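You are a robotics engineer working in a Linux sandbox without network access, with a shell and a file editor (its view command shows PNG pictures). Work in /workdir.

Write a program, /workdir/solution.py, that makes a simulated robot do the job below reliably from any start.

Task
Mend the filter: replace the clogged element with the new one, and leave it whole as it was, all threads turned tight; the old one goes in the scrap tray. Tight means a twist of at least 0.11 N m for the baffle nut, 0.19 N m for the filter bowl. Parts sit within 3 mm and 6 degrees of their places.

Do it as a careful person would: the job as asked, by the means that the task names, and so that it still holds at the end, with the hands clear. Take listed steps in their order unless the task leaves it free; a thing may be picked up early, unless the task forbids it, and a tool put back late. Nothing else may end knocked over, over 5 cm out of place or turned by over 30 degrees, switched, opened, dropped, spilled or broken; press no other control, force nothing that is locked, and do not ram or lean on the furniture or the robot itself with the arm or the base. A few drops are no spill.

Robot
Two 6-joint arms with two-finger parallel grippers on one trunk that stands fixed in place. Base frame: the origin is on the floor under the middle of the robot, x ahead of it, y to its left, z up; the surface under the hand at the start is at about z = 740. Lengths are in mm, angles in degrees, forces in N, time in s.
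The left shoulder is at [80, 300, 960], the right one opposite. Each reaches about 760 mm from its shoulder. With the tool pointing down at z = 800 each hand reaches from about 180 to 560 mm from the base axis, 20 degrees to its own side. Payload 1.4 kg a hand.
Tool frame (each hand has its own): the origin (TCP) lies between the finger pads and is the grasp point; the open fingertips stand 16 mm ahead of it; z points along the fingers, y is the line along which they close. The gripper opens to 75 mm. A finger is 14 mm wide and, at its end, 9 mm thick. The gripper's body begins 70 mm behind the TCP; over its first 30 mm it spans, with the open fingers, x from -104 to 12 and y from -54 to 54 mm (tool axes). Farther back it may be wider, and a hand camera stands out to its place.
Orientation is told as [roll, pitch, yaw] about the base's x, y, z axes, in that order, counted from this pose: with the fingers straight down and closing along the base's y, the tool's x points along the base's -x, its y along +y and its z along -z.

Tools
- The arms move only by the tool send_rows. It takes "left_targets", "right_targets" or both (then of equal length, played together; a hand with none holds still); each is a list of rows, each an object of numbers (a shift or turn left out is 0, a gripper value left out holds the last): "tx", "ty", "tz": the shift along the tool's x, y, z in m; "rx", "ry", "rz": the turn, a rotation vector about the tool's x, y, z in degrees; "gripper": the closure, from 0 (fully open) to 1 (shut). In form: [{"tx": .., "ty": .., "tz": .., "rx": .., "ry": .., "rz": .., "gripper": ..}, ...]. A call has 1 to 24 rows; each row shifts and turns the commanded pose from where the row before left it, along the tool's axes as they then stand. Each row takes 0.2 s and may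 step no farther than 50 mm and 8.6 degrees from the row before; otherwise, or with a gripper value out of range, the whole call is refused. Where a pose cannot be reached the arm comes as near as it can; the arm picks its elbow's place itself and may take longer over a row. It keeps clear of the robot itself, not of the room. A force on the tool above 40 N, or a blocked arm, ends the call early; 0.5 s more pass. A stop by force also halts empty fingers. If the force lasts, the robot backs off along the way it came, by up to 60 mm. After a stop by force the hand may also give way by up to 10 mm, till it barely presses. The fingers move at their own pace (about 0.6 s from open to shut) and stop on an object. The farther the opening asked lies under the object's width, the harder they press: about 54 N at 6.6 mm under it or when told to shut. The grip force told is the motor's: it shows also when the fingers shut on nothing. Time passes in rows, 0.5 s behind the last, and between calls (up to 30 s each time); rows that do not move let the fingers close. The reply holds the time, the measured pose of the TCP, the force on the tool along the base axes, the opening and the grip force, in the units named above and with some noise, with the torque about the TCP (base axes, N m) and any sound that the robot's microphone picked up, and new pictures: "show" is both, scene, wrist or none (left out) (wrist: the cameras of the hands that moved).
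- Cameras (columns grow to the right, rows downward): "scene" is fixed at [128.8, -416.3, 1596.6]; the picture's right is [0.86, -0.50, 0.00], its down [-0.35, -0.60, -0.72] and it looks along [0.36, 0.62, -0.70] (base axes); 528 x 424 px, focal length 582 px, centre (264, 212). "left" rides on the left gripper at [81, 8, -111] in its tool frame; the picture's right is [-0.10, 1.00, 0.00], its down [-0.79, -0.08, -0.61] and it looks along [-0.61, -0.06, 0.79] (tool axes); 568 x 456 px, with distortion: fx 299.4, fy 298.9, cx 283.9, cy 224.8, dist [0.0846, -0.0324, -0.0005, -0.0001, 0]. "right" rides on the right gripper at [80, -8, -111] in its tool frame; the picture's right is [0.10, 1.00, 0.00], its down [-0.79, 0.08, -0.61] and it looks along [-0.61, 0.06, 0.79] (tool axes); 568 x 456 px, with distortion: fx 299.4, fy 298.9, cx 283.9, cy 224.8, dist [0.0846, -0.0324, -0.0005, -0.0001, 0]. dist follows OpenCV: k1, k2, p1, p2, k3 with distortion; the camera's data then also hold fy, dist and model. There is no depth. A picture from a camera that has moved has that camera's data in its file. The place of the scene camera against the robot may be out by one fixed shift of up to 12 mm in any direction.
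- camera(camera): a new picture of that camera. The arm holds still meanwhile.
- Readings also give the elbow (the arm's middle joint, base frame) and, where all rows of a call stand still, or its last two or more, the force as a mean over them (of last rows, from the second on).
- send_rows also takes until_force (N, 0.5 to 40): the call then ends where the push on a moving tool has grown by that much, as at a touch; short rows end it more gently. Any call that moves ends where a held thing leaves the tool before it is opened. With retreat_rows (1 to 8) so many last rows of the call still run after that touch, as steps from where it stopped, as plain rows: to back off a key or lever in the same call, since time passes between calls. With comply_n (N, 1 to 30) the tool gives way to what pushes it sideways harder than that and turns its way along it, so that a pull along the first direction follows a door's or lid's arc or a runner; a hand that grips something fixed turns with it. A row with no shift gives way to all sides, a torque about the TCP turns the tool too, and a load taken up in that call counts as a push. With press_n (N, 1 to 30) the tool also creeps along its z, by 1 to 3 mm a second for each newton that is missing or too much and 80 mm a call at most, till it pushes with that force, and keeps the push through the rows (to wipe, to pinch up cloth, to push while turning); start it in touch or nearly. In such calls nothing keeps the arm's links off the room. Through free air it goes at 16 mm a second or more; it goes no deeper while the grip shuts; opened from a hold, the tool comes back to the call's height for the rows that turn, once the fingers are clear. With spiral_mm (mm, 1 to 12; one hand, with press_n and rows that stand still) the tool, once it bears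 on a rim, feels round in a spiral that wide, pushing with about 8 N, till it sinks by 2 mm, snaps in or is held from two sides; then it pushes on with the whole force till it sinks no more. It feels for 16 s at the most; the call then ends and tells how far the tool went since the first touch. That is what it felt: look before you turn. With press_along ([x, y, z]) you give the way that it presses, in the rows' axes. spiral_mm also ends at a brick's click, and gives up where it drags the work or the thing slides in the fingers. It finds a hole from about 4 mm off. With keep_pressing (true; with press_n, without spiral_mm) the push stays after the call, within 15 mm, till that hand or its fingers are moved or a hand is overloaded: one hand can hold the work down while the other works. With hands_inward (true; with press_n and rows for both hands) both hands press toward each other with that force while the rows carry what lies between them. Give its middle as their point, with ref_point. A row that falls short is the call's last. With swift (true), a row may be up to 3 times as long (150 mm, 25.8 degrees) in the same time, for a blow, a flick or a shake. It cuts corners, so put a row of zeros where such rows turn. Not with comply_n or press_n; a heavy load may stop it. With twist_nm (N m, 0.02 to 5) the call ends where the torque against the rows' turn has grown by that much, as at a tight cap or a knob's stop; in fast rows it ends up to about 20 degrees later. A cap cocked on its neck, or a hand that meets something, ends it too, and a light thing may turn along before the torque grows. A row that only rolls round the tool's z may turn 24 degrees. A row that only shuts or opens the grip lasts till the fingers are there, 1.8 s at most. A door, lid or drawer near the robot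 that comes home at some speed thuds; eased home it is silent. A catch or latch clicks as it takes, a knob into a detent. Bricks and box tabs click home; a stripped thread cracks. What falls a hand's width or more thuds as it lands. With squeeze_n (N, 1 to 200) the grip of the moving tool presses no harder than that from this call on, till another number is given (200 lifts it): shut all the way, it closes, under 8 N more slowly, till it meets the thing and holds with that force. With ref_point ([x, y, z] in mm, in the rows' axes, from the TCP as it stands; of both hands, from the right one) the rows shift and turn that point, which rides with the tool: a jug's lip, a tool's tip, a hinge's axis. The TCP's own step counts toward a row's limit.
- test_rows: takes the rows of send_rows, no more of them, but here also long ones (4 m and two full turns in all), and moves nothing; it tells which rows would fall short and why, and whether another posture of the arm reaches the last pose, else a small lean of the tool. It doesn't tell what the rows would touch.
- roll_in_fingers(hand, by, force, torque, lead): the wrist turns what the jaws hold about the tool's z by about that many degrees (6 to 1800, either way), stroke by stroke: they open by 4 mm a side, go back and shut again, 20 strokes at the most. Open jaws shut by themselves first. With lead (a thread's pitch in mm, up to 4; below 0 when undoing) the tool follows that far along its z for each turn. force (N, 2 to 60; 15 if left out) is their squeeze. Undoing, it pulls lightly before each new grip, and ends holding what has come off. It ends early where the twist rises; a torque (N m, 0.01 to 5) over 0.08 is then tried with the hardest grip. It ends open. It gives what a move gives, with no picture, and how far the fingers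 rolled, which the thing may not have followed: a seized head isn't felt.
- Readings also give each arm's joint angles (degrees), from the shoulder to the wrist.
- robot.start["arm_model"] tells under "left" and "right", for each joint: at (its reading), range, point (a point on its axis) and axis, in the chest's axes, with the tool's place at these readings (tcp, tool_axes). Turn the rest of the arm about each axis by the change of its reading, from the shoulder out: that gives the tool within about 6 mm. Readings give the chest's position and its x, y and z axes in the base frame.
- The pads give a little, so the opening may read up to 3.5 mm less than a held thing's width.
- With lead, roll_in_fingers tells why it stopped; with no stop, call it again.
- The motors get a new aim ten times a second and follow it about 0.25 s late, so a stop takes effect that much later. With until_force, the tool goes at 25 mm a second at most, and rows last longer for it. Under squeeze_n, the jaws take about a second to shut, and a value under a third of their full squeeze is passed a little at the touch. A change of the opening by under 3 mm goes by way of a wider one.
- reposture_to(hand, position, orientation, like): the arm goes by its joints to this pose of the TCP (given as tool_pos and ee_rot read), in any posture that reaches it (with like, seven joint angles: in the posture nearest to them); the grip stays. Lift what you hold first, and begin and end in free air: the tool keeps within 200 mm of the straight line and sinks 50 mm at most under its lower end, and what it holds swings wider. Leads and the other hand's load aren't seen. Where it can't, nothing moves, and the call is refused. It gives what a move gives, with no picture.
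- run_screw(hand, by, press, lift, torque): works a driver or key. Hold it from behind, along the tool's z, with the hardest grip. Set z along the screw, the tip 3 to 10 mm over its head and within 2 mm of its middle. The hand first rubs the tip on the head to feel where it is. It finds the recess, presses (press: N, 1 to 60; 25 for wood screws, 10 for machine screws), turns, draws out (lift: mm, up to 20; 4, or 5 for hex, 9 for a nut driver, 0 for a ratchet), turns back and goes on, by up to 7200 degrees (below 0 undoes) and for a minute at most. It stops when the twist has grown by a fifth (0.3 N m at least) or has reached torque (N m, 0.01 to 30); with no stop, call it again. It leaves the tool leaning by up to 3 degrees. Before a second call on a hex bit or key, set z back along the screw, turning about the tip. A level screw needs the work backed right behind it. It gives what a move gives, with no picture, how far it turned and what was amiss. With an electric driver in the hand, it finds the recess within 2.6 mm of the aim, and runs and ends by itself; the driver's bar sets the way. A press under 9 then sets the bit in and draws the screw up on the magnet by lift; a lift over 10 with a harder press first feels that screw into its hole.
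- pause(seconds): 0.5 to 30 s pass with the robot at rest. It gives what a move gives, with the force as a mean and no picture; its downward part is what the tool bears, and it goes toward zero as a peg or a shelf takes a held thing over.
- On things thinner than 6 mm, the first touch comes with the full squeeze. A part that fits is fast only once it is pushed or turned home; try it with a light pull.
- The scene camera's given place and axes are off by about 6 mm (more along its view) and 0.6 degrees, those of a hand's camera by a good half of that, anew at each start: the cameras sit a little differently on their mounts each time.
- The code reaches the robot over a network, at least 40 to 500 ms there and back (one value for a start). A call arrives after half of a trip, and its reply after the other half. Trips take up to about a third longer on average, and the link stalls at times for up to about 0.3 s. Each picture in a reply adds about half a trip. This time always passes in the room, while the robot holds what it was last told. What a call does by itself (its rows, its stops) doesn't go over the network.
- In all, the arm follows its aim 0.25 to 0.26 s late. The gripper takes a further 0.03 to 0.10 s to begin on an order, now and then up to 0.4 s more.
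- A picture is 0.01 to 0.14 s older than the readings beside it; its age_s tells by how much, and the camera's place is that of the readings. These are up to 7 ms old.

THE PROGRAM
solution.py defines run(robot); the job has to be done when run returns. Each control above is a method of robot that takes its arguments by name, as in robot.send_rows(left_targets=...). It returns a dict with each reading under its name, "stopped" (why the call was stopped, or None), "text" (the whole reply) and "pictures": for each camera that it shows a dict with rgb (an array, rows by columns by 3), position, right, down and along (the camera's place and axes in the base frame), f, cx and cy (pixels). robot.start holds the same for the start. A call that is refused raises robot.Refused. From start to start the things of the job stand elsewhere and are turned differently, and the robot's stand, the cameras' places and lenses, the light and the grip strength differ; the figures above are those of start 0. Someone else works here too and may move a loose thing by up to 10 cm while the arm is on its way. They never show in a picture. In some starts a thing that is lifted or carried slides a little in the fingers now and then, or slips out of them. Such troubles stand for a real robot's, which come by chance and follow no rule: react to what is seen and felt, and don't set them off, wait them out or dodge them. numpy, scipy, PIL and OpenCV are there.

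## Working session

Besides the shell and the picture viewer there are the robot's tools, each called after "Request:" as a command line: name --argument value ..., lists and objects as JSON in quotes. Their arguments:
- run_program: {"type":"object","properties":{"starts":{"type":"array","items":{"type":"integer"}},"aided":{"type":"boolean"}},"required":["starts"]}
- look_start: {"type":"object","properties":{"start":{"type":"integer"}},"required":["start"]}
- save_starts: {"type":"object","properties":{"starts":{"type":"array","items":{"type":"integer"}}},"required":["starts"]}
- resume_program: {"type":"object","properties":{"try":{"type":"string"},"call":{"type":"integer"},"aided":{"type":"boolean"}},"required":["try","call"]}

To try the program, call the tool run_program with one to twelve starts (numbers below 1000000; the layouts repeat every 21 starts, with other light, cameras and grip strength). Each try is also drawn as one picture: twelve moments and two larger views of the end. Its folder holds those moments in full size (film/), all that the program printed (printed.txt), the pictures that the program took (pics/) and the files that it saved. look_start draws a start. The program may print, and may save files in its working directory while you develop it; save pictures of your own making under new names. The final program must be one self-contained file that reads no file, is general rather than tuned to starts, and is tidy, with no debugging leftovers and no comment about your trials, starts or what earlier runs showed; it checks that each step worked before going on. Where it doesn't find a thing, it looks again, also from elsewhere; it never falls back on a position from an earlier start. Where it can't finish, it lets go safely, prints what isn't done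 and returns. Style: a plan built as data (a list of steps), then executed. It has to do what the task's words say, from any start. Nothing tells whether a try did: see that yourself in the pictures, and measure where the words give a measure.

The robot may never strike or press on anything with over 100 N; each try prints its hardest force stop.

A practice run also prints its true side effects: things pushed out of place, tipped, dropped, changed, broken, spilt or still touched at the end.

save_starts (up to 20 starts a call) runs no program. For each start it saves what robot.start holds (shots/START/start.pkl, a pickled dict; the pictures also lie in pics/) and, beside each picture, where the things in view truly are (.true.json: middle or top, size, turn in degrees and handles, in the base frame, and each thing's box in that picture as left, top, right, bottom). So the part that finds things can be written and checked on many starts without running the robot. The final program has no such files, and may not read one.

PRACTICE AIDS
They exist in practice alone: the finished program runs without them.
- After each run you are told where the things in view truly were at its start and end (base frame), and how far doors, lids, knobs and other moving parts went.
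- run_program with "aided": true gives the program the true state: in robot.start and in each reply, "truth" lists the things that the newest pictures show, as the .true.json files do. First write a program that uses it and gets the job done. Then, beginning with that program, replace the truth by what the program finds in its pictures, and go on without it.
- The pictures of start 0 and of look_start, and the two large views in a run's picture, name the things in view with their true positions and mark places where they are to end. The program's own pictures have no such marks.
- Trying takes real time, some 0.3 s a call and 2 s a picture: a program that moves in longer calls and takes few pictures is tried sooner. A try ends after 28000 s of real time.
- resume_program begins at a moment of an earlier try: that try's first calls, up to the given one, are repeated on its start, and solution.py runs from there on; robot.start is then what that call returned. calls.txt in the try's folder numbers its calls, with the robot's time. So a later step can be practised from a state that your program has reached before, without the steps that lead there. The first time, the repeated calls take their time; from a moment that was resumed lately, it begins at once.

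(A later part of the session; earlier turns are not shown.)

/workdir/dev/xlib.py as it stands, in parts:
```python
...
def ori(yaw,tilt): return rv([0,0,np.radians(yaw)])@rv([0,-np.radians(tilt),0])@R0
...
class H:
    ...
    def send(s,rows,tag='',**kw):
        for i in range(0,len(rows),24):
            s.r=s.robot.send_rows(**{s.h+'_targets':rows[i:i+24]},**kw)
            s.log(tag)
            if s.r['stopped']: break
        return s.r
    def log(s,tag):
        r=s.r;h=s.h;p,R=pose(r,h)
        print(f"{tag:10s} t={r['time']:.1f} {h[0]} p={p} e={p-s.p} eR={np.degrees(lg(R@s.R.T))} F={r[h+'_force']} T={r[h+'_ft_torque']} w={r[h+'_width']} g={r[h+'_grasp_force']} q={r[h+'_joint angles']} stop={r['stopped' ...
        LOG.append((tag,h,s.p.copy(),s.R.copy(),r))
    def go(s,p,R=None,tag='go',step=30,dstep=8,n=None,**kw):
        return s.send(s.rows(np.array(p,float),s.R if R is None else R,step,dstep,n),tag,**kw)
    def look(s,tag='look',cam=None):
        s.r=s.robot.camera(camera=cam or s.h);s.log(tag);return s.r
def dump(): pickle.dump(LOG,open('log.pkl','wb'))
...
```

```bash
cd /workdir; ls runs/003_start2 runs/003_start2/pics; cut -c1-220 runs/003_start2/printed.txt | head -70; tail -3 runs/003_start2/calls.txt | cut -c1-300
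```

```text
runs/003_start2:
calls.txt
film
film.png
log.pkl
pics
printed.txt
solution.py

runs/003_start2/pics:
000_left.json
000_left.png
000_right.json
000_right.png
000_scene.json
000_scene.png
038_left.json
038_left.png
/workdir/runs/003_start2 ['.link', 'solution.py', 'printed.txt', 'pics'] True
[{'name': 'element', 'centre': [556.0, -30.0, 756.0], 'size': [25.0, 25.0, 32.0], 'yaw': -156.0, 'tilt': 0, 'foot_top_z': [740.0, 772.0]}, {'name': 'baffle nut', 'centre': [498.0, 120.0, 842.0], 'size': [32.0, 32.0, 13.0
zero       t=0.9 l p=[397.6 301.5 884.2] e=[0.  0.1 0. ] eR=[0. 0. 0.] F=[0.3, 0.6, 0.2] T=[0.01, 0.0, 0.03] w=75.0 g=0.0 q=[-0.2, 26.5, 0.0, 93.7, 59.3, 90.1, -0.6] stop=None
zero       t=2.0 l p=[397.6 301.5 884.2] e=[0.  0.1 0. ] eR=[0. 0. 0.] F=[-1.1, -0.1, -1.5] T=[0.02, 0.03, -0.02] w=75.0 g=0.0 q=[-0.2, 26.5, 0.0, 93.7, 59.3, 90.1, -0.6] stop=None
up         t=3.2 l p=[404.4 301.5 932.1] e=[  6.8   0.1 -12.1] eR=[-0.  -0.5 -0. ] F=[-0.4, -0.3, -0.7] T=[0.02, -0.04, 0.04] w=75.0 g=0.2 q=[-0.1, 25.5, 0.0, 84.0, 69.6, 90.1, -0.6] stop=None
time: 3.2
left_tool_pos: [404.4, 301.5, 932.1]
left_ee_rot: [0.1, -0.9, -0.5]
left_force: [-0.4, -0.3, -0.7]
left_ft_torque: [0.02, -0.04, 0.04]
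left_width: 75.0
left_grasp_force: 0.2
left_joint angles: [-0.1, 25.5, 0.0, 84.0, 69.6, 90.1, -0.6]
left_elbow: [195.4, 298.5, 1197.1]
right_tool_pos: [397.3, -302.3, 883.9]
right_ee_rot: [0.1, -0.3, 0.3]
right_force: [-0.1, 0.5, -0.3]
right_ft_torque: [0.03, 0.03, -0.03]
right_width: 74.9
right_grasp_force: 0.2
right_joint angles: [-0.3, 26.6, 0.0, 93.7, 59.4, 89.9, -0.6]
right_elbow: [198.0, -300.8, 1193.6]
left joints allow a turn about the tool's z of: [120.0, -120.0]
chest position: [-0.0, 0.2, 959.8]
chest axes: [[1.0, 0.0, 0.0], [0.0, 1.0, 0.0], [0.0, 0.0, 1.0]]
zero       t=4.2 l p=[396.9 301.9 934.7] e=[-0.7  0.5 -9.5] eR=[0.01 1.2  0.1 ] F=[0.3, -0.2, -0.2] T=[-0.02, -0.04, 0.02] w=75.0 g=0.1 q=[-0.2, 25.4, 0.0, 83.8, 71.6, 90.1, -0.6] stop=None
zero       t=5.2 l p=[397.  301.9 934.9] e=[-0.6  0.5 -9.3] eR=[0.01 1.2  0.1 ] F=[-0.6, -0.4, -0.9] T=[-0.01, -0.02, 0.01] w=75.0 g=0.1 q=[-0.2, 25.4, 0.0, 83.8, 71.6, 90.1, -0.6] stop=None
[0, 0, 1]  t=6.2 l p=[396.5 301.9 935.1] e=[ -1.1   0.5 -10.1] eR=[0.01 1.3  0.1 ] F=[0.5, 0.2, -0.9] T=[0.01, -0.04, 0.0] w=75.0 g=0.0 q=[-0.2, 25.4, 0.0, 83.8, 71.7, 90.1, -0.6] stop=None
[0, 0, 1]  t=7.3 l p=[395.6 301.6 935.6] e=[ -2.    0.2 -10.6] eR=[0.01 1.6  0.  ] F=[-0.1, 1.2, -0.6] T=[0.0, -0.02, 0.02] w=75.0 g=0.0 q=[-0.1, 25.4, 0.0, 83.7, 72.0, 90.1, -0.6] stop=None
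[0, 0, 1]  t=8.5 l p=[395.4 301.5 935.8] e=[ -2.2   0.1 -11.4] eR=[0.01 1.6  0.  ] F=[0.9, -0.4, -0.8] T=[-0.02, -0.01, 0.0] w=75.0 g=0.0 q=[-0.1, 25.4, 0.0, 83.7, 72.1, 90.1, -0.6] stop=None
[0, 0, -1] t=9.5 l p=[395.5 301.8 935.9] e=[ -2.1   0.4 -10.3] eR=[0.01 1.5  0.1 ] F=[-0.2, -0.6, -0.3] T=[-0.05, 0.0, 0.02] w=75.0 g=0.1 q=[-0.2, 25.4, 0.0, 83.7, 72.1, 90.1, -0.6] stop=None
[0, 0, -1] t=10.5 l p=[395.7 301.3 936. ] e=[-1.9 -0.1 -9.2] eR=[0.01 1.5  0.  ] F=[-0.2, -0.4, -1.5] T=[0.02, -0.03, 0.05] w=75.0 g=0.0 q=[-0.1, 25.4, 0.0, 83.7, 72.1, 90.1, -0.6] stop=None
[0, 0, -1] t=11.6 l p=[395.9 301.3 936. ] e=[-1.7 -0.1 -8.2] eR=[ 0.01  1.4  -0.  ] F=[0.9, -0.4, -1.1] T=[0.01, 0.0, -0.01] w=75.0 g=0.1 q=[-0.1, 25.3, 0.0, 83.7, 72.0, 90.1, -0.6] stop=None
[0, 0, -1] t=12.6 l p=[396.1 301.5 936.1] e=[-1.5  0.1 -7.1] eR=[ 0.01  1.4  -0.  ] F=[0.9, -0.5, -0.7] T=[0.0, 0.02, 0.01] w=75.0 g=0.0 q=[-0.1, 25.3, 0.0, 83.7, 72.0, 90.1, -0.6] stop=None
[0, 0, -2] t=13.6 l p=[396.3 301.7 936.2] e=[-1.3  0.3 -5. ] eR=[0.01 1.3  0.1 ] F=[1.5, -0.2, 0.6] T=[0.01, 0.03, -0.02] w=75.0 g=0.1 q=[-0.2, 25.3, 0.0, 83.7, 71.9, 90.1, -0.6] stop=None
[0, 0, -2] t=14.7 l p=[396.5 302.  935.9] e=[-1.1  0.6 -3.3] eR=[0.01 1.2  0.1 ] F=[2.7, -0.3, 0.6] T=[-0.03, 0.05, 0.01] w=75.0 g=0.0 q=[-0.2, 25.3, 0.0, 83.7, 71.7, 90.1, -0.6] stop=None
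[0, 0, -2] t=15.7 l p=[397.2 301.5 934.7] e=[-0.4  0.1 -2.5] eR=[0.01 1.   0.  ] F=[2.5, -0.2, 0.5] T=[0.0, 0.04, -0.01] w=75.0 g=0.1 q=[-0.1, 25.3, 0.0, 84.0, 71.3, 90.1, -0.6] stop=None
[0, 2, 0]  t=16.7 l p=[397.1 302.2 934.2] e=[-0.5 -1.2 -3. ] eR=[0.01 1.   0.1 ] F=[2.0, 0.7, 1.2] T=[0.01, 0.04, 0.02] w=75.0 g=0.1 q=[-0.2, 25.3, 0.0, 84.1, 71.2, 90.1, -0.6] stop=None
[0, 2, 0]  t=17.7 l p=[397.2 303.4 934.1] e=[-0.4 -2.  -3.1] eR=[0.01 1.   0.2 ] F=[2.6, -0.4, 0.3] T=[0.02, 0.06, 0.03] w=75.0 g=0.1 q=[-0.4, 25.3, 0.0, 84.2, 71.2, 90.1, -0.7] stop=None
[0, 2, 0]  t=18.7 l p=[397.1 304.9 934. ] e=[-0.5 -2.5 -3.2] eR=[0.01 1.   0.3 ] F=[1.3, -0.5, 0.9] T=[-0.02, 0.03, 0.01] w=75.0 g=0.0 q=[-0.7, 25.2, 0.0, 84.2, 71.2, 90.1, -0.9] stop=None
[0, 2, 0]  t=19.7 l p=[397.1 307.2 934. ] e=[-0.5 -2.2 -3.2] eR=[0.01 1.   0.3 ] F=[1.4, 0.1, 0.1] T=[0.02, 0.02, 0.0] w=75.0 g=0.1 q=[-1.0, 25.2, 0.0, 84.2, 71.2, 90.1, -1.2] stop=None
[0, -2, 0] t=20.7 l p=[397.  306.9 934. ] e=[-0.6 -0.5 -3.2] eR=[0.01 1.   0.3 ] F=[1.9, -0.4, 0.2] T=[0.02, 0.04, 0.02] w=75.0 g=0.0 q=[-1.0, 25.2, 0.0, 84.2, 71.2, 90.1, -1.2] stop=None
[0, -2, 0] t=21.7 l p=[396.9 305.9 933.9] e=[-0.7  0.5 -3.3] eR=[0.01 1.   0.1 ] F=[0.9, 0.3, -0.6] T=[-0.02, 0.04, -0.01] w=75.0 g=0.0 q=[-0.8, 25.2, 0.0, 84.2, 71.2, 90.1, -1.2] stop=None
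[0, -2, 0] t=22.7 l p=[396.8 305.4 933.9] e=[-0.8  2.  -3.3] eR=[0.01 1.   0.  ] F=[1.0, 0.9, 1.0] T=[0.03, 0.02, -0.03] w=75.0 g=0.0 q=[-0.7, 25.2, 0.0, 84.2, 71.2, 90.1, -1.2] stop=None
[0, -2, 0] t=23.8 l p=[397.3 303.7 933.7] e=[-0.3  2.3 -3.5] eR=[ 0.01  0.9  -0.2 ] F=[2.4, 0.0, 0.1] T=[0.03, 0.01, -0.03] w=75.0 g=0.1 q=[-0.4, 25.2, 0.0, 84.2, 71.1, 90.1, -1.1] stop=None
[-2, 0, 0] t=24.8 l p=[396.6 303.4 933.4] e=[ 1.   2.  -3.8] eR=[ 0.01  1.1  -0.2 ] F=[2.3, -0.2, 0.6] T=[-0.01, 0.01, -0.03] w=75.0 g=0.1 q=[-0.4, 25.2, 0.0, 84.4, 71.0, 90.1, -1.1] stop=None
[-2, 0, 0] t=25.8 l p=[393.5 303.3 931.9] e=[-0.1  1.9 -5.3] eR=[ 0.01  1.4  -0.2 ] F=[2.1, 0.9, -0.2] T=[0.01, 0.03, -0.01] w=75.0 g=0.0 q=[-0.4, 24.9, 0.0, 85.3, 70.9, 90.1, -1.1] stop=None
[-2, 0, 0] t=26.8 l p=[391.8 303.4 933.2] e=[ 0.2  2.  -4. ] eR=[ 0.01  1.3  -0.2 ] F=[1.5, 0.9, 0.4] T=[0.01, 0.0, 0.02] w=75.0 g=0.1 q=[-0.4, 24.4, 0.0, 85.7, 70.8, 90.1, -1.1] stop=None
[2, 0, 0]  t=27.8 l p=[391.8 303.4 933.2] e=[-1.8  2.  -4. ] eR=[ 0.01  1.3  -0.2 ] F=[1.8, -0.4, -0.1] T=[0.01, 0.01, -0.02] w=75.0 g=0.1 q=[-0.4, 24.4, 0.0, 85.7, 70.8, 90.1, -1.1] stop=None
[2, 0, 0]  t=28.8 l p=[391.8 303.3 933.2] e=[-3.8  1.9 -4. ] eR=[ 0.01  1.3  -0.2 ] F=[-0.2, -0.4, -0.2] T=[0.05, 0.01, -0.01] w=75.0 g=0.1 q=[-0.4, 24.4, 0.0, 85.7, 70.8, 90.1, -1.1] stop=None
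[2, 0, 0]  t=29.8 l p=[391.9 303.3 933.2] e=[-5.7  1.9 -4. ] eR=[ 0.01  1.3  -0.2 ] F=[-0.8, -0.5, 0.4] T=[-0.01, 0.0, -0.01] w=75.0 g=0.0 q=[-0.4, 24.4, 0.0, 85.7, 70.8, 90.1, -1.1] stop=None
go         t=30.8 l p=[392.  303.2 933.2] e=[-5.6  1.8 -4. ] eR=[ 0.01  1.3  -0.2 ] F=[-0.1, 0.8, 0.3] T=[0.03, 0.06, -0.04] w=75.0 g=0.0 q=[-0.4, 24.4, 0.0, 85.7, 70.8, 90.1, -1.1] stop=None
go         t=32.8 l p=[436.4 144.1 920.8] e=[-5.97  1.62 -9.2 ] eR=[ 0.58  3.32 -0.38] F=[2.3, -1.0, 0.3] T=[0.07, 0.01, -0.02] w=75.0 g=0.0 q=[22.2, 16.1, 0.0, 101.0, 36.2, 89.3, 0.2] stop=None
go         t=33.8 l p=[442.2 141.  922.5] e=[-0.17 -1.48 -7.5 ] eR=[-0.04  1.53 -0.44] F=[1.6, -0.9, 0.8] T=[0.02, 0.04, -0.02] w=75.0 g=0.0 q=[22.4, 15.9, 0.0, 101.5, 33.9, 89.5, 0.2] stop=None
Traceback (most recent call last):
  File "solution.py", line 59, in run
    L.look()
    ~~~~~~^^
  File "solution.py", line 37, in look
    s.r=s.robot.camera(camera=cam or s.h);s.log(tag);return s.r
                                          ~~~~~^^^^^
  File "solution.py", line 31, in log
    r=s.r;h=s.h;p,R=pose(r,h)
                    ~~~~^^^^^
  File "solution.py", line 8, in pose
    def pose(r,h): return np.array(r[h+'_tool_pos'],float),Rot.from_euler('xyz',r[h+'_ee_rot'],degrees=True).as_matrix()@R0
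31 32.8 s send_rows
32 33.8 s send_rows
33 34.1 s camera
```

```bash
cd /workdir; python3 - <<'E'
s=open('dev/xlib.py').read()
s=s.replace("s.r=s.robot.camera(camera=cam or s.h);s.log(tag);return s.r","return s.send([{'tx':0}]*3,tag,show=cam or 'wrist')")
open('dev/xlib.py','w').write(s)
E
cat dev/xlib.py > solution.py; cat >> solution.py <<'E'
def run(robot):
    L=H(robot,'left')
    try:
        L.go(L.p+[0,0,60],tag='up')
        C=np.array([498,120,0.])
        for yaw,tilt,back,z in [(-22,30,60,930),(-22,30,80,860),(-70,30,80,860),(-100,30,70,860),(-60,10,60,920),(0,10,60,920),(30,30,80,860),(60,30,70,860),(70,0,20,925),(-22,45,90,830),(-22,-10,0,925),(-22,30,150,860)]:
            R=ori(yaw,tilt);u=np.array([np.cos(np.radians(yaw)),np.sin(np.radians(yaw)),0])
            L.go(np.r_[L.p[:2],max(L.p[2],940)])
            L.go(C-u*back+[0,0,940],R)
            L.go(C-u*back+[0,0,z],R)
            L.look()
        print(L.r['text']);print(L.r['truth']);print(L.r.keys())
        print(robot.camera(camera='scene').keys())
    finally: dump()
E
```

```text
(no output)
```

Request:
run_program --starts '[2]' --aided true

```text
start 2: the program ran to its end; ended at 75 s after 50 calls; force stops 0; side effects: none; picture: runs/004_start2/film.png
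truly, at the start (base frame, mm): element middle [556.0, -30.0, 756.0], turned -156.0 degrees; baffle nut middle [498.0, 120.0, 842.0], turned -90.0 degrees; filter bowl middle [498.0, 120.0, 844.0], turned -90.0 degrees; clogged element middle [498.0, 120.0, 820.0], turned -90.0 degrees; scrap tray top [528.0, 320.0, 744.0], turned -90.0 degrees; scrap tray middle [528.0, 320.0, 757.0], turned -90.0 degrees; feed cylinder middle [498.0, -533.0, 754.0], turned -90.0 degrees; pusher middle [588.0, -597.0, 752.0], turned -90.0 degrees
truly, at the end (base frame, mm): element middle [556.0, -30.0, 756.0], turned -156.0 degrees; baffle nut middle [498.0, 120.0, 842.0], turned -90.0 degrees; filter bowl middle [498.0, 120.0, 844.0], turned -90.0 degrees; clogged element middle [498.0, 120.0, 820.0], turned -90.0 degrees; scrap tray top [528.0, 320.0, 744.0], turned -90.0 degrees; scrap tray middle [528.0, 320.0, 757.0], turned -90.0 degrees; feed cylinder middle [498.0, -533.0, 754.0], turned -90.0 degrees; light sensor middle [652.0, -490.0, 761.0], turned -90.0 degrees; light sensor middle [652.0, -555.0, 761.0], turned -90.0 degrees; pusher middle [588.0, -597.0, 752.0], turned -90.0 degrees
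0.02]
left_width: 75.0
left_grasp_force: 0.1
left_joint angles: [18.9, 1.5, 0.0, 151.8, -17.1, 85.9, -4.5]
left_elbow: [84.6, 291.0, 1226.9]
right_tool_pos: [397.2, -302.2, 883.9]
right_ee_rot: [0.1, -0.3, 0.3]
right_force: [0.8, 0.3, 0.2]
right_mean force: [-0.05, 0.12, 0.02]
right_ft_torque: [-0.02, 0.01, 0.0]
right_width: 74.9
right_grasp_force: 0.0
right_joint angles: [-0.3, 26.6, 0.0, 93.7, 59.4, 89.9, -0.6]
right_elbow: [198.0, -300.8, 1193.6]
left joints allow a turn about the tool's z of: [120.0, -130.0]
chest position: [-0.0, 0.2, 959.8]
chest axes: [[1.0, 0.0, 0.0], [0.0, 1.0, 0.0], [0.0, 0.0, 1.0]]
[{'name': 'element', 'centre': [556.0, -30.0, 756.0], 'size': [25.0, 25.0, 32.0], 'yaw': -156.0, 'tilt': 0, 'foot_top_z': [740.0, 772.0]}, {'name': 'baffle nut', 'centre': [498.0, 120.0, 842.0], 'size': [32.0, 32.0, 13.0], 'yaw': -90.0, 'tilt': 0, 'foot_top_z': [836.0, 849.0]}, {'name': 'filter bowl', 'centre': [498.0, 120.0, 844.0], 'size': [53.0, 53.0, 92.0], 'yaw': -90.0, 'tilt': 0, 'foot_top_z': [798.0, 890.0]}, {'name': 'clogged element', 'centre': [498.0, 120.0, 820.0], 'size': [25.0, 25.0, 32.0], 'yaw': -90.0, 'tilt': 0, 'foot_top_z': [804.0, 836.0]}, {'name': 'scrap tray', 'top': [528.0, 320.0, 744.0], 'size': [134.0, 104.0], 'yaw': -90.0}, {'name': 'scrap tray', 'centre': [528.0, 320.0, 757.0], 'size': [140.0, 110.0, 35.0], 'yaw': -90.0, 'tilt': 0, 'foot_top_z': [740.0, 775.0]}, {'name': 'feed cylinder', 'centre': [498.0, -533.0, 754.0], 'size': [115.0, 22.0, 29.0], 'yaw': -90.0, 'tilt': 0, 'foot_top_z': [740.0, 769.0]}, {'name': 'light sensor', 'centre': [652.0, -490.0, 761.0], 'size': [14.0, 22.0, 42.0], 'yaw': -90.0, 'tilt': 0, 'foot_top_z': [740.0, 782.0]}, {'name': 'light sensor', 'centre': [652.0, -555.0, 761.0], 'size': [14.0, 22.0, 42.0], 'yaw': -90.0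, 'tilt': 0, 'foot_top_z': [740.0, 782.0]}, {'name': 'pusher', 'centre': [588.0, -597.0, 752.0], 'size': [71.0, 41.0, 24.0], 'yaw': -90.0, 'tilt': 0, 'foot_top_z': [740.0, 764.0]}]
dict_keys(['stopped', 'text', 'time', 'left_tool_pos', 'left_ee_rot', 'left_force', 'left_mean force', 'left_ft_torque', 'left_width', 'left_grasp_force', 'left_joint angles', 'left_elbow', 'right_tool_pos', 'right_ee_rot', 'right_force', 'right_mean force', 'right_ft_torque', 'right_width', 'right_grasp_force', 'right_joint angles', 'right_elbow', "left joints allow a turn about the tool's z of", 'chest position', 'chest axes', 'truth', 'pictures'])
dict_keys(['stopped', 'text', 'taken', 'truth', 'pictures'])
```

```bash
cd /workdir; ls runs/004_start2/pics | tr '\n' ' '; grep look runs/004_start2/printed.txt | cut -c1-200; cat > dev/mont.py <<'E'
import sys,glob
from PIL import Image,ImageDraw
fs=sys.argv[2:];n=int(sys.argv[1])
W=Image.new('RGB',(568*n,456*((len(fs)+n-1)//n)))
for i,f in enumerate(fs):
    im=Image.open(f).convert('RGB');im.thumbnail((568,456));ImageDraw.Draw(im).text((3,3),f[-36:],fill=(255,255,0));W.paste(im,(568*(i%n),456*(i//n)))
W.save('/workdir/dev/z.png')
E
python3 dev/mont.py 4 $(ls runs/004_start2/pics/*left.png | tail -12)
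```

```text
000_left.json 000_left.png 000_right.json 000_right.png 000_scene.json 000_scene.png 006_left.json 006_left.png 010_left.json 010_left.png 015_left.json 015_left.png 020_left.json 020_left.png 025_left.json 025_left.png 030_left.json 030_left.png 035_left.json 035_left.png 040_left.json 040_left.png 045_left.json 045_left.png 051_left.json 051_left.png 056_left.json 056_left.png 061_left.json 061_left.png 062_scene.json 062_scene.png look       t=6.6 l p=[441.4 142.  924.9] e=[-0.97 -0.48 -5.1 ] eR=[ 0.05  1.28 -0.35] F=[1.1, -1.7, 0.8] T=[-0.01, 0.01, 0.01] w=75.0 g=0.0 q=[22.3, 15.4, 0.0, 101.6, 34.2, 89.6, 0.2] stop=None
look       t=11.4 l p=[424.2 148.8 867.9] e=[ 0.37 -1.17  7.9 ] eR=[-0.59 -0.3  -0.35] F=[0.6, 0.5, 1.6] T=[-0.01, 0.01, -0.04] w=75.0 g=0.0 q=[22.4, 14.8, 0.0, 116.9, 17.8, 89.7, 0.3] stop=None
look       t=18.1 l p=[472.3 195.6 869.1] e=[1.66 0.42 9.1 ] eR=[ 0.3  -0.81  0.4 ] F=[0.3, -0.6, 1.5] T=[0.07, 0.04, 0.05] w=75.0 g=0.0 q=[9.1, 27.5, 0.0, 96.7, 39.2, 64.6, -57.0] stop=None
look       t=24.3 l p=[512.2 189.1 871.8] e=[ 2.04  0.16 11.8 ] eR=[ 0.63 -1.    0.09] F=[0.6, 0.0, -0.4] T=[0.05, 0.01, 0.0] w=75.0 g=0.1 q=[8.5, 46.5, 0.0, 64.0, 69.4, 60.7, -91.6] stop=None
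look       t=30.4 l p=[467.  172.8 914.3] e=[-1.    0.84 -5.7 ] eR=[-0.24  1.22 -0.5 ] F=[2.0, -0.6, 1.8] T=[0.02, 0.07, -0.04] w=75.0 g=0.1 q=[18.4, 37.4, 0.0, 68.8, 67.5, 82.7, -41.6] stop=None
look       t=36.5 l p=[438.3 121.2 915.1] e=[ 0.3  1.2 -4.9] eR=[-0.1   1.5  -0.22] F=[2.4, -0.6, 0.7] T=[0.0, 0.0, -0.05] w=75.0 g=0.1 q=[24.2, 35.6, 0.0, 71.7, 65.0, 93.4, 23.8] stop=None
look       t=42.3 l p=[429.6  76.8 868.7] e=[ 0.88 -3.2   8.7 ] eR=[-1.03 -0.13 -0.55] F=[-0.4, -0.5, 1.5] T=[0.02, 0.05, -0.05] w=75.0 g=0.0 q=[36.3, 30.2, 0.0, 92.4, 43.5, 116.4, 62.7] stop=None
look       t=48.5 l p=[459.1  60.2 868.9] e=[-3.9   0.82  8.9 ] eR=[-1.27 -0.55 -3.44] F=[-0.7, 0.6, 0.7] T=[0.0, 0.01, -0.05] w=75.0 g=0.1 q=[36.3, 46.9, 0.0, 63.9, 69.6, 119.2, 93.2] stop=None
look       t=54.0 l p=[491.  104.9 932.5] e=[-0.16  3.69  7.5 ] eR=[ 0.57 -1.3  -2.71] F=[0.0, 0.4, 0.2] T=[0.04, -0.01, 0.01] w=75.0 g=0.1 q=[19.4, 49.4, 0.0, 44.8, 84.7, 90.9, 86.7] stop=None
look       t=61.6 l p=[419.7 157.8 834.8] e=[5.15 4.09 4.8 ] eR=[-0.12 -0.28 -2.7 ] F=[-1.3, 0.2, 1.0] T=[0.03, 0.01, 0.07] w=75.0 g=0.1 q=[20.6, 11.8, 0.0, 138.6, -15.7, 87.1, -2.8] stop=None
look       t=67.9 l p=[480.1 128.9 936.6] e=[-17.9   8.9  11.6] eR=[ -6.85 -13.71  -3.05] F=[0.8, 0.9, 0.9] T=[0.01, 0.04, 0.01] w=75.0 g=0.0 q=[22.0, 52.9, 0.0, 37.0, 84.9, 88.9, -3.0] stop=None
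look       t=74.2 l p=[364.8 186.5 828.5] e=[  5.88  10.31 -31.5 ] eR=[ -5.41 -12.81  -2.96] F=[-0.9, -0.5, 0.7] T=[0.01, 0.01, 0.02] w=75.0 g=0.1 q=[18.9, 1.5, 0.0, 151.8, -17.1, 85.9, -4.5] stop=Non
```

View /workdir/dev/z.png

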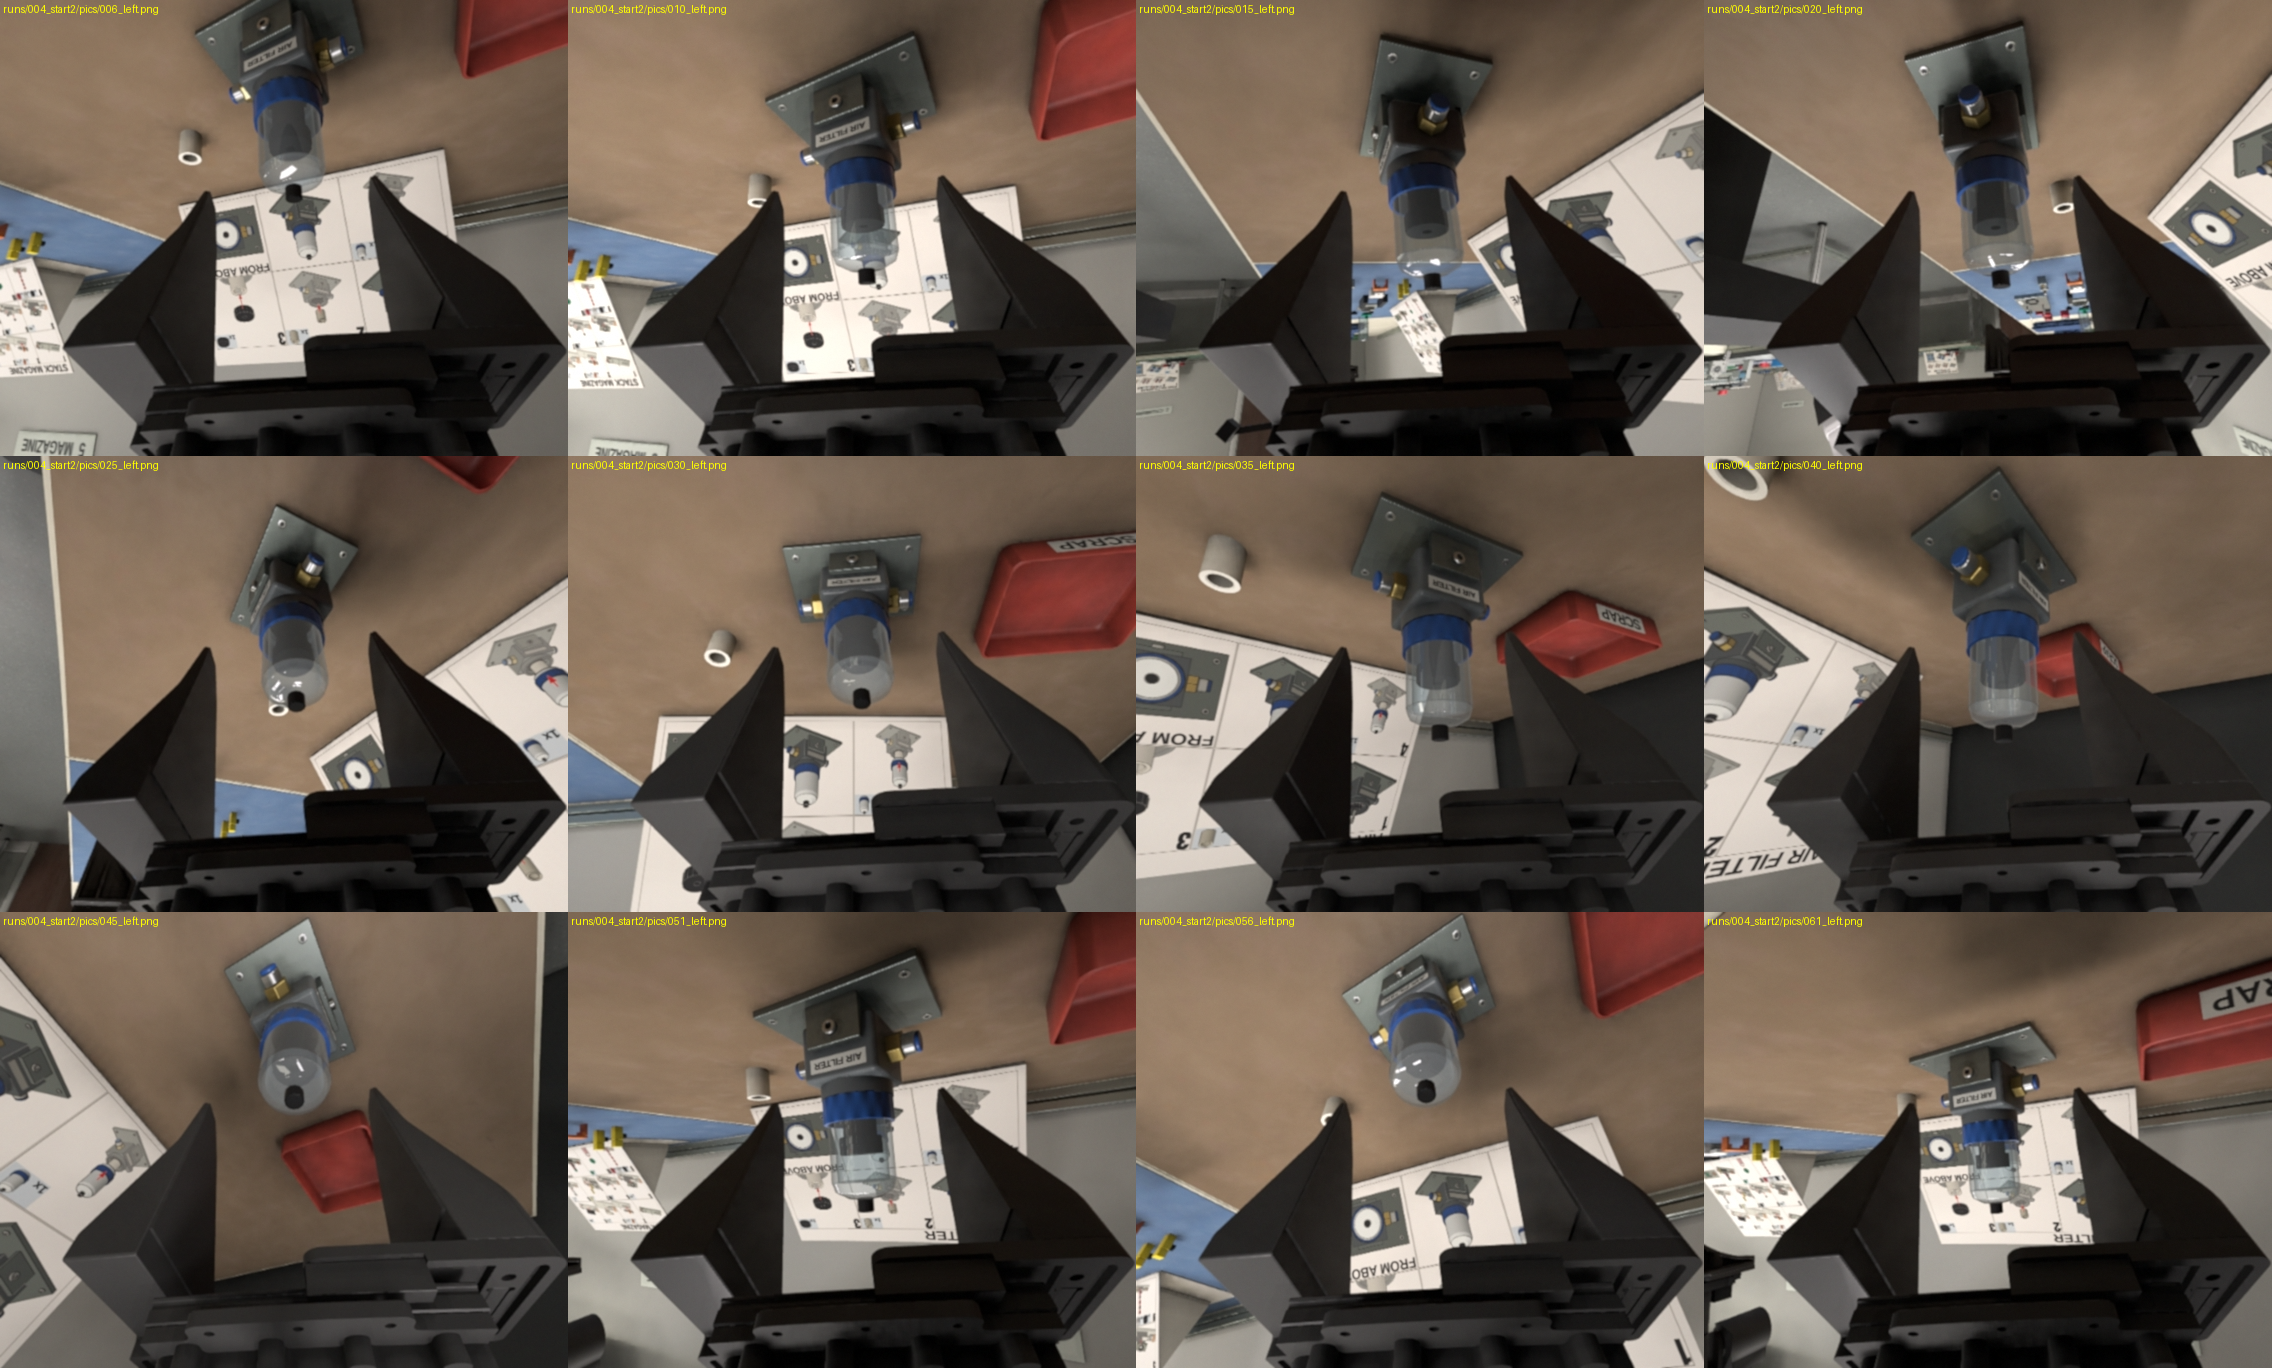

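```bash
cd /workdir; cat > dev/crop.py <<'E'
import sys
from PIL import Image,ImageDraw
# crop.py scale x0 y0 x1 y1 files
k,x0,y0,x1,y1=map(int,sys.argv[1:6]);fs=sys.argv[6:]
w,h=(x1-x0)*k,(y1-y0)*k
n=max(1,min(len(fs),2000//w))
W=Image.new('RGB',(w*n,h*((len(fs)+n-1)//n)))
for i,f in enumerate(fs):
    im=Image.open(f).convert('RGB').crop((x0,y0,x1,y1)).resize((w,h),Image.BICUBIC).point(lambda v:int(255*(v/255)**.7))
    d=ImageDraw.Draw(im)
    for x in range((x0+19)//20*20,x1,20): d.line([((x-x0+.5)*k,0),((x-x0+.5)*k,6)],fill='yellow');d.text(((x-x0)*k,8),str(x),fill='yellow')
    for y in range((y0+19)//20*20,y1,20): d.line([(0,(y-y0+.5)*k),(6,(y-y0+.5)*k)],fill='yellow');d.text((8,(y-y0)*k),str(y),fill='yellow')
    W.paste(im,(w*(i%n),h*(i//n)))
W.save('/workdir/dev/z.png')
E
P=runs/004_start2/pics; python3 dev/crop.py 3 170 0 390 310 $P/010_left.png $P/015_left.png $P/020_left.png $P/030_left.png $P/040_left.png $P/051_left.png; cat $P/010_left.json; grep -i -E "short|reach" runs/004_start2/printed.txt | head; python3 - <<'E'
import pickle
L=pickle.load(open('/workdir/runs/004_start2/log.pkl','rb'))
for i,l in enumerate(L):
    t=l[4]['text']
    ex=[x for x in t.split('\n') if not x.startswith(('left_','right_','time','chest','left joints'))]
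    if ex: print(i,ex)
E
```

```text
{"position": [311.7, 203.1, 923.3], "right": [0.456, 0.8889, 0.0418], "down": [0.3118, -0.2036, 0.9281], "along": [0.8335, -0.4103, -0.37], "f": 299.4, "cx": 283.9, "cy": 224.8, "fy": 298.9, "dist": [0.0846, -0.0324, -0.0005, -0.0001, 0], "model": "radial", "age_s": 0.085}30 ['left hand out of reach, approached as far as the arm can: row 4 (row 4: joint 4 at its end (1 is at the shoulder); short by 5.0 mm and 3.0 degrees)']
42 ['left hand out of reach, approached as far as the arm can: row 6 (row 6: joint 4 at its end (1 is at the shoulder); short by 10.0 mm and 6.0 degrees)']
```

View /workdir/dev/z.png

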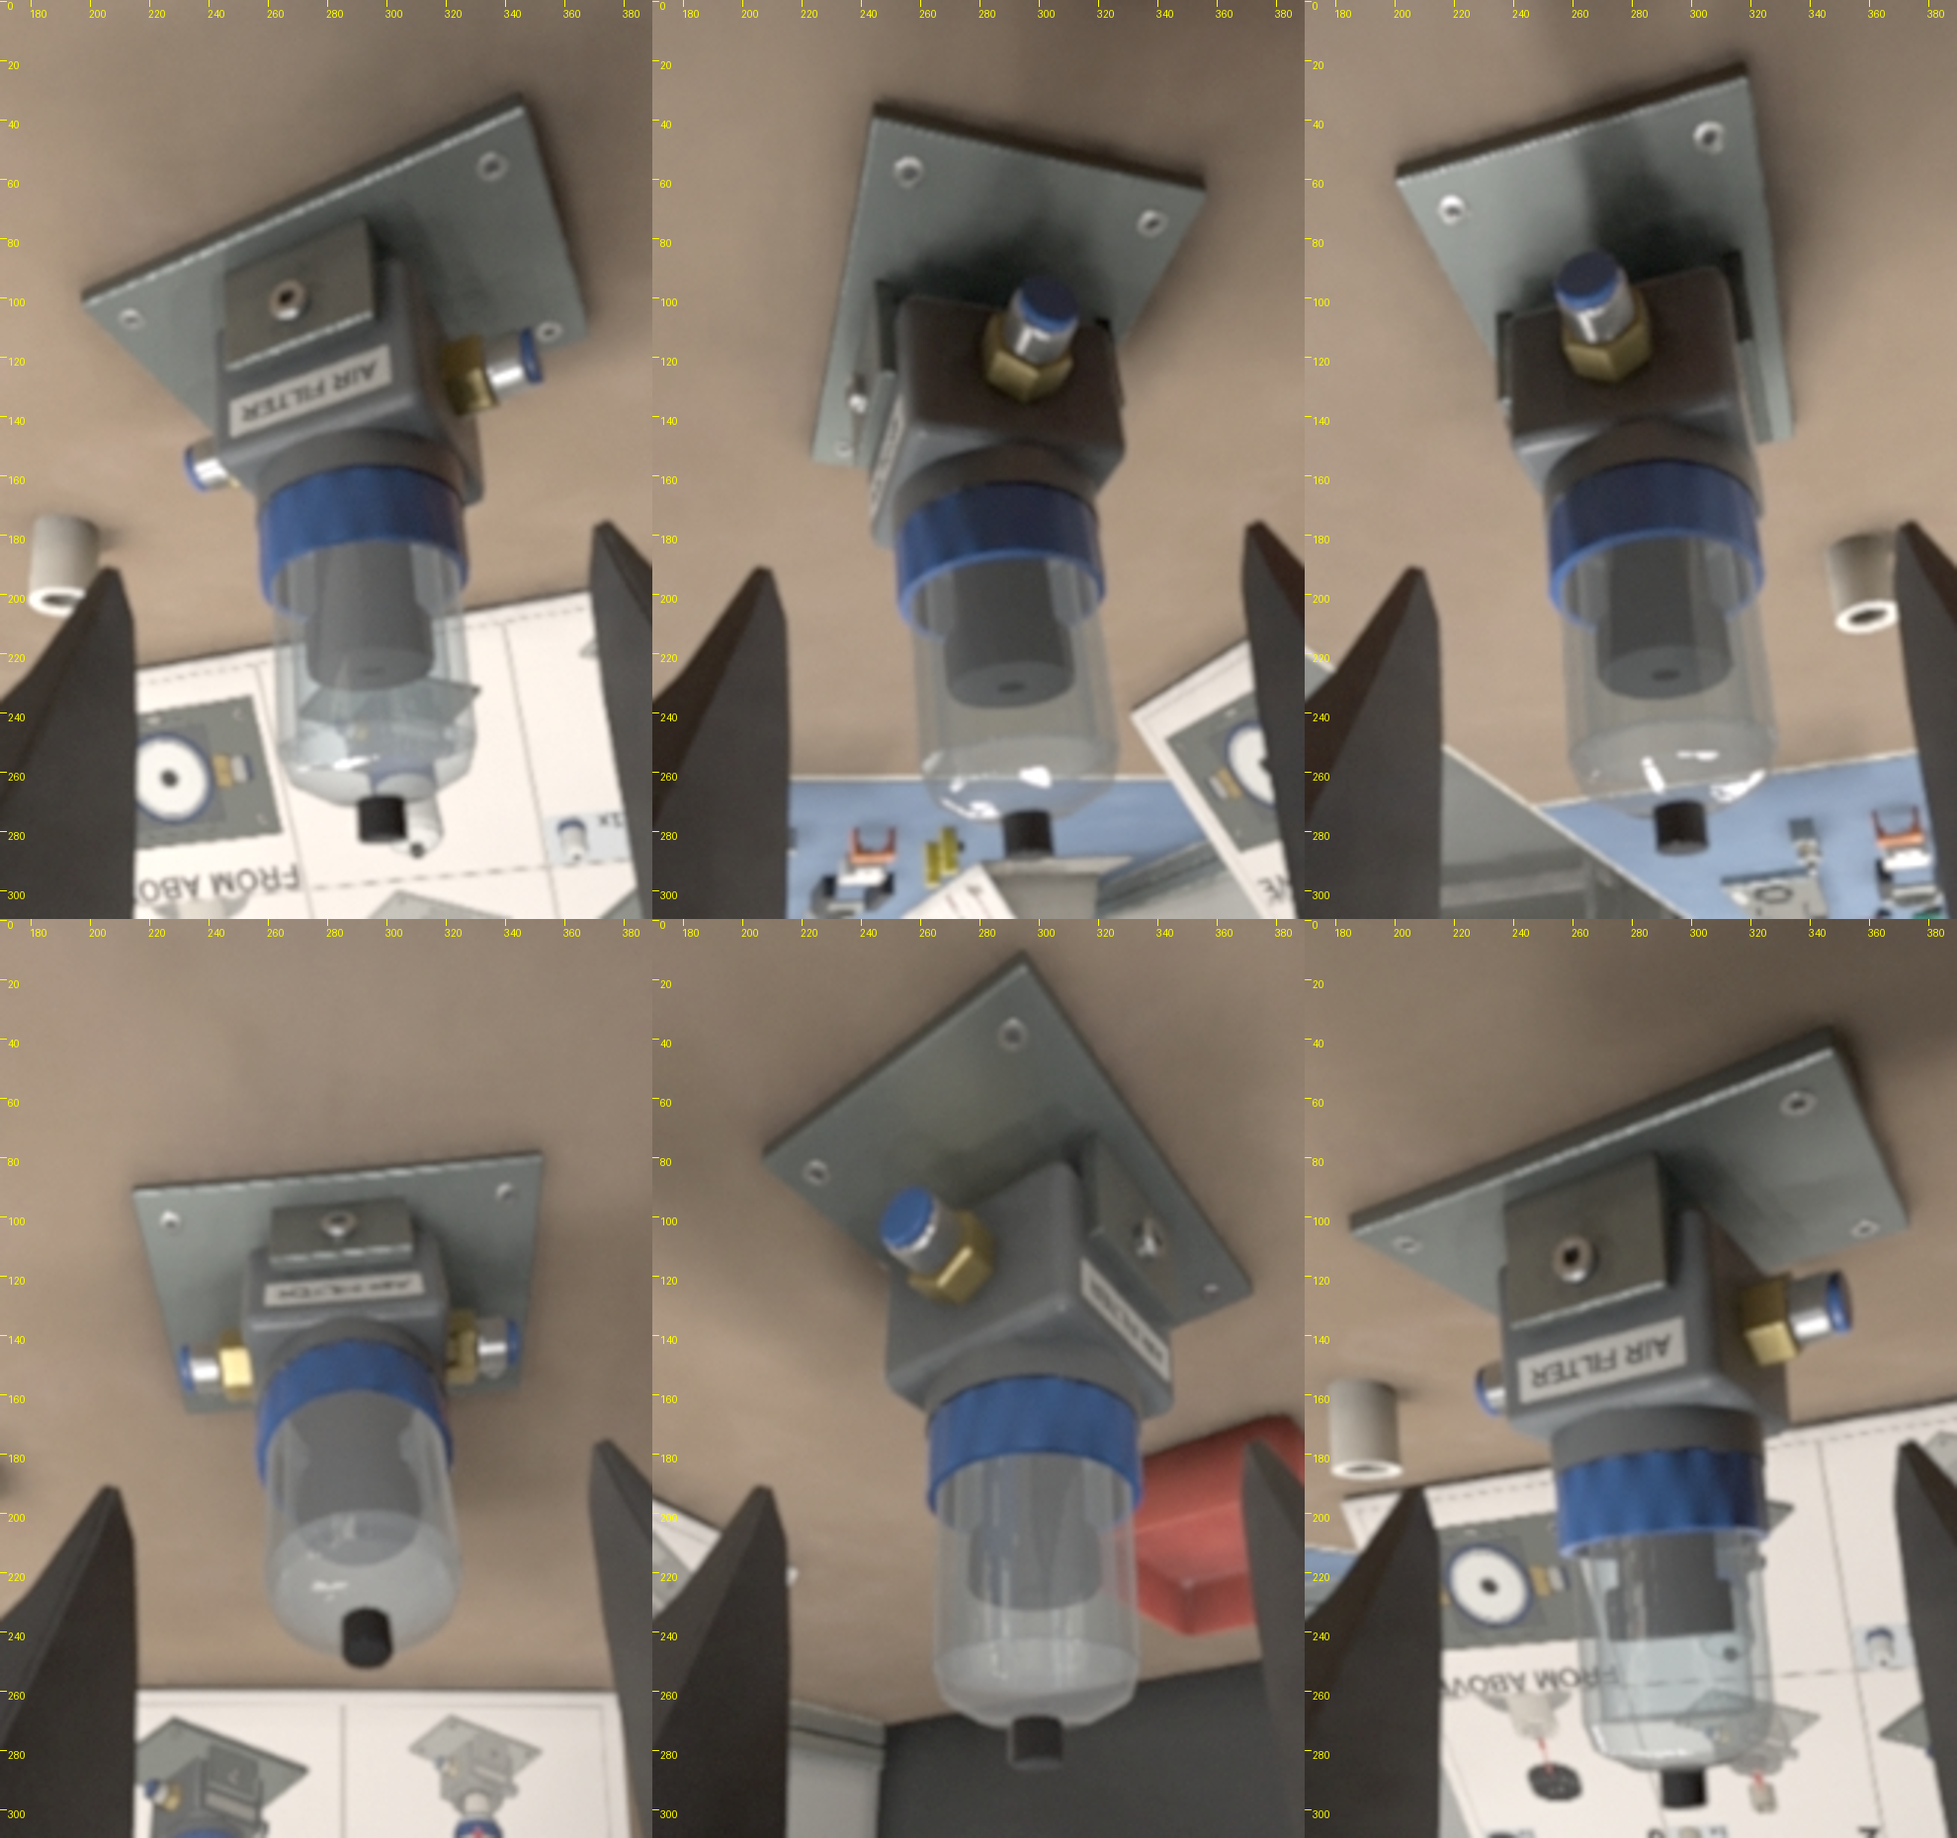

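```bash
cd /workdir; cat > dev/ba.py <<'E'
import json,numpy as np,cv2
from scipy.spatial.transform import Rotation as Rot
from scipy.optimize import least_squares
np.set_printoptions(precision=2,suppress=True,linewidth=200)
P='runs/004_start2/pics/'
obs={
'010':(0,{'c--':(83,303),'c-+':(529,110),'c++':(594,337),'s--':(133,323),'s-+':(498,168),'s++':(555,335),'l-0':(232,405),'l+0':(392,349),'l+1':(397,385),'l-1':(236,441),'b':(291,302),'k':(386,846),'B-':(229,375),'B+':(377,318)}),
'015':(1,{'c-+':(886,120),'c++':(1219,193),'c--':(822,462),'s-+':(919,174),'s++':(1166,226),'s--':(853,455),'k':(1040,862),'p+':(1057,306)}),
'020':(2,{'c-+':(1414,184),'c++':(1768,80),'c+-':(1815,440),'s-+':(1468,212),'s++':(1729,138),'k':(1702,857),'p+':(1609,280)}),
'030':(3,{'c--':(135,1205),'c-+':(549,1168),'c+-':(190,1429),'c++':(524,1402),'s--':(172,1235),'s-+':(512,1206),'k':(373,1671),'l-0':(268,1297),'l+0':(427,1286),'l+1':(430,1310),'l-1':(267,1321),'b':(342,1237)}),
'040':(4,{'c--':(1036,977),'c+-':(773,1172),'c-+':(1267,1305),'s--':(1024,1047),'s+-':(826,1186),'s-+':(1225,1304),'k':(1050,1783),'p-':(918,1231),'l-0':(1095,1273),'l-1':(1094,1308),'l+1':(1182,1398),'l+0':(1183,1366)}),
'051':(5,{'c--':(1367,1248),'c-+':(1855,1062),'c++':(1931,1238),'s--':(1423,1259),'s-+':(1819,1115),'s++':(1886,1243),'k':(1704,1828),'l-0':(1537,1378),'l+0':(1703,1333),'l+1':(1706,1378),'l-1':(1539,1420),'b':(1591,1274),'B-':(1529,1343),'B+':(1685,1297)})}
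names='a b h su sv lu lv l0 l1 bu bz pv pz Bu Bv Bz'.split()
x0=[40,55,4,32,47,26,20,35,45,30,20,50,30,30,18,30]
def pt(n,m):
    sg=lambda c:1 if c=='+' else -1
    if n[0]=='c': return [sg(n[1])*m['a'],sg(n[2])*m['b'],m['h']]
    if n[0]=='s': return [sg(n[1])*m['su'],sg(n[2])*m['sv'],m['h']+.5]
    if n[0]=='l': return [-m['lu'],sg(n[1])*m['lv'],m['l'+n[2]]]
    if n=='b': return [-m['bu'],0,m['bz']]
    if n=='k': return [0,0,150]
    if n[0]=='p': return [0,sg(n[1])*m['pv'],m['pz']]
    if n[0]=='B': return [-m['Bu'],sg(n[1])*m['Bv'],m['Bz']]
cams={k:json.load(open(P+k+'_left.json')) for k in obs}
def res(x):
    m=dict(zip(names,x));r=[]
    for i,(k,(t,o)) in enumerate(obs.items()):
        c=cams[k];d=x[len(names)+6*i:][:6]
        R=Rot.from_rotvec(np.radians(d[3:])).as_matrix()@np.array([c['right'],c['down'],c['along']]).T
        p=np.array(c['position'])+d[:3]
        X=(np.array([pt(n,m) for n in o])+[498,120,740]-p)@R
        uv=cv2.projectPoints(X,np.zeros(3),np.zeros(3),np.array([[c['f'],0,c['cx']],[0,c['fy'],c['cy']],[0,0,1]]),np.array(c['dist']))[0][:,0]
        ob=(np.array(list(o.values()))-[660*(t%3),930*(t//3)])/3+[170,0]-.5
        r+=list((uv-ob).ravel())+list(d[:3]/30)+list(d[3:]/10)
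    r.append((m['h']-4)/.5)
    return np.array(r)
s=least_squares(res,np.r_[x0,np.zeros(36)])
print({k:round(float(v),1) for k,v in zip(names,s.x)});print(s.x[len(names):].reshape(-1,6));print(np.std(s.fun),np.abs(s.fun).max())
E
python3 dev/ba.py
```

```text
{'a': 39.9, 'b': 60.3, 'h': 4.0, 'su': 30.5, 'sv': 50.7, 'lu': 28.4, 'lv': 21.6, 'l0': 41.0, 'l1': 51.1, 'bu': 36.6, 'bz': 25.2, 'pv': 48.7, 'pz': 33.8, 'Bu': 32.6, 'Bv': 19.9, 'Bz': 34.6}
[[-6.42 -6.36 -1.2  -0.27 -2.16  2.15]
 [-8.63 -2.77  2.37  0.51 -1.21  1.53]
 [-8.38  0.61  2.01  0.58 -0.93  1.12]
 [-3.02 -8.12 -3.55  1.01 -2.38  1.7 ]
 [ 2.42 -6.25 -4.81  1.27 -3.14  1.3 ]
 [-4.5  -7.93  0.94 -0.33 -1.48  1.92]]
0.4162148019155798 1.498677106638496
```

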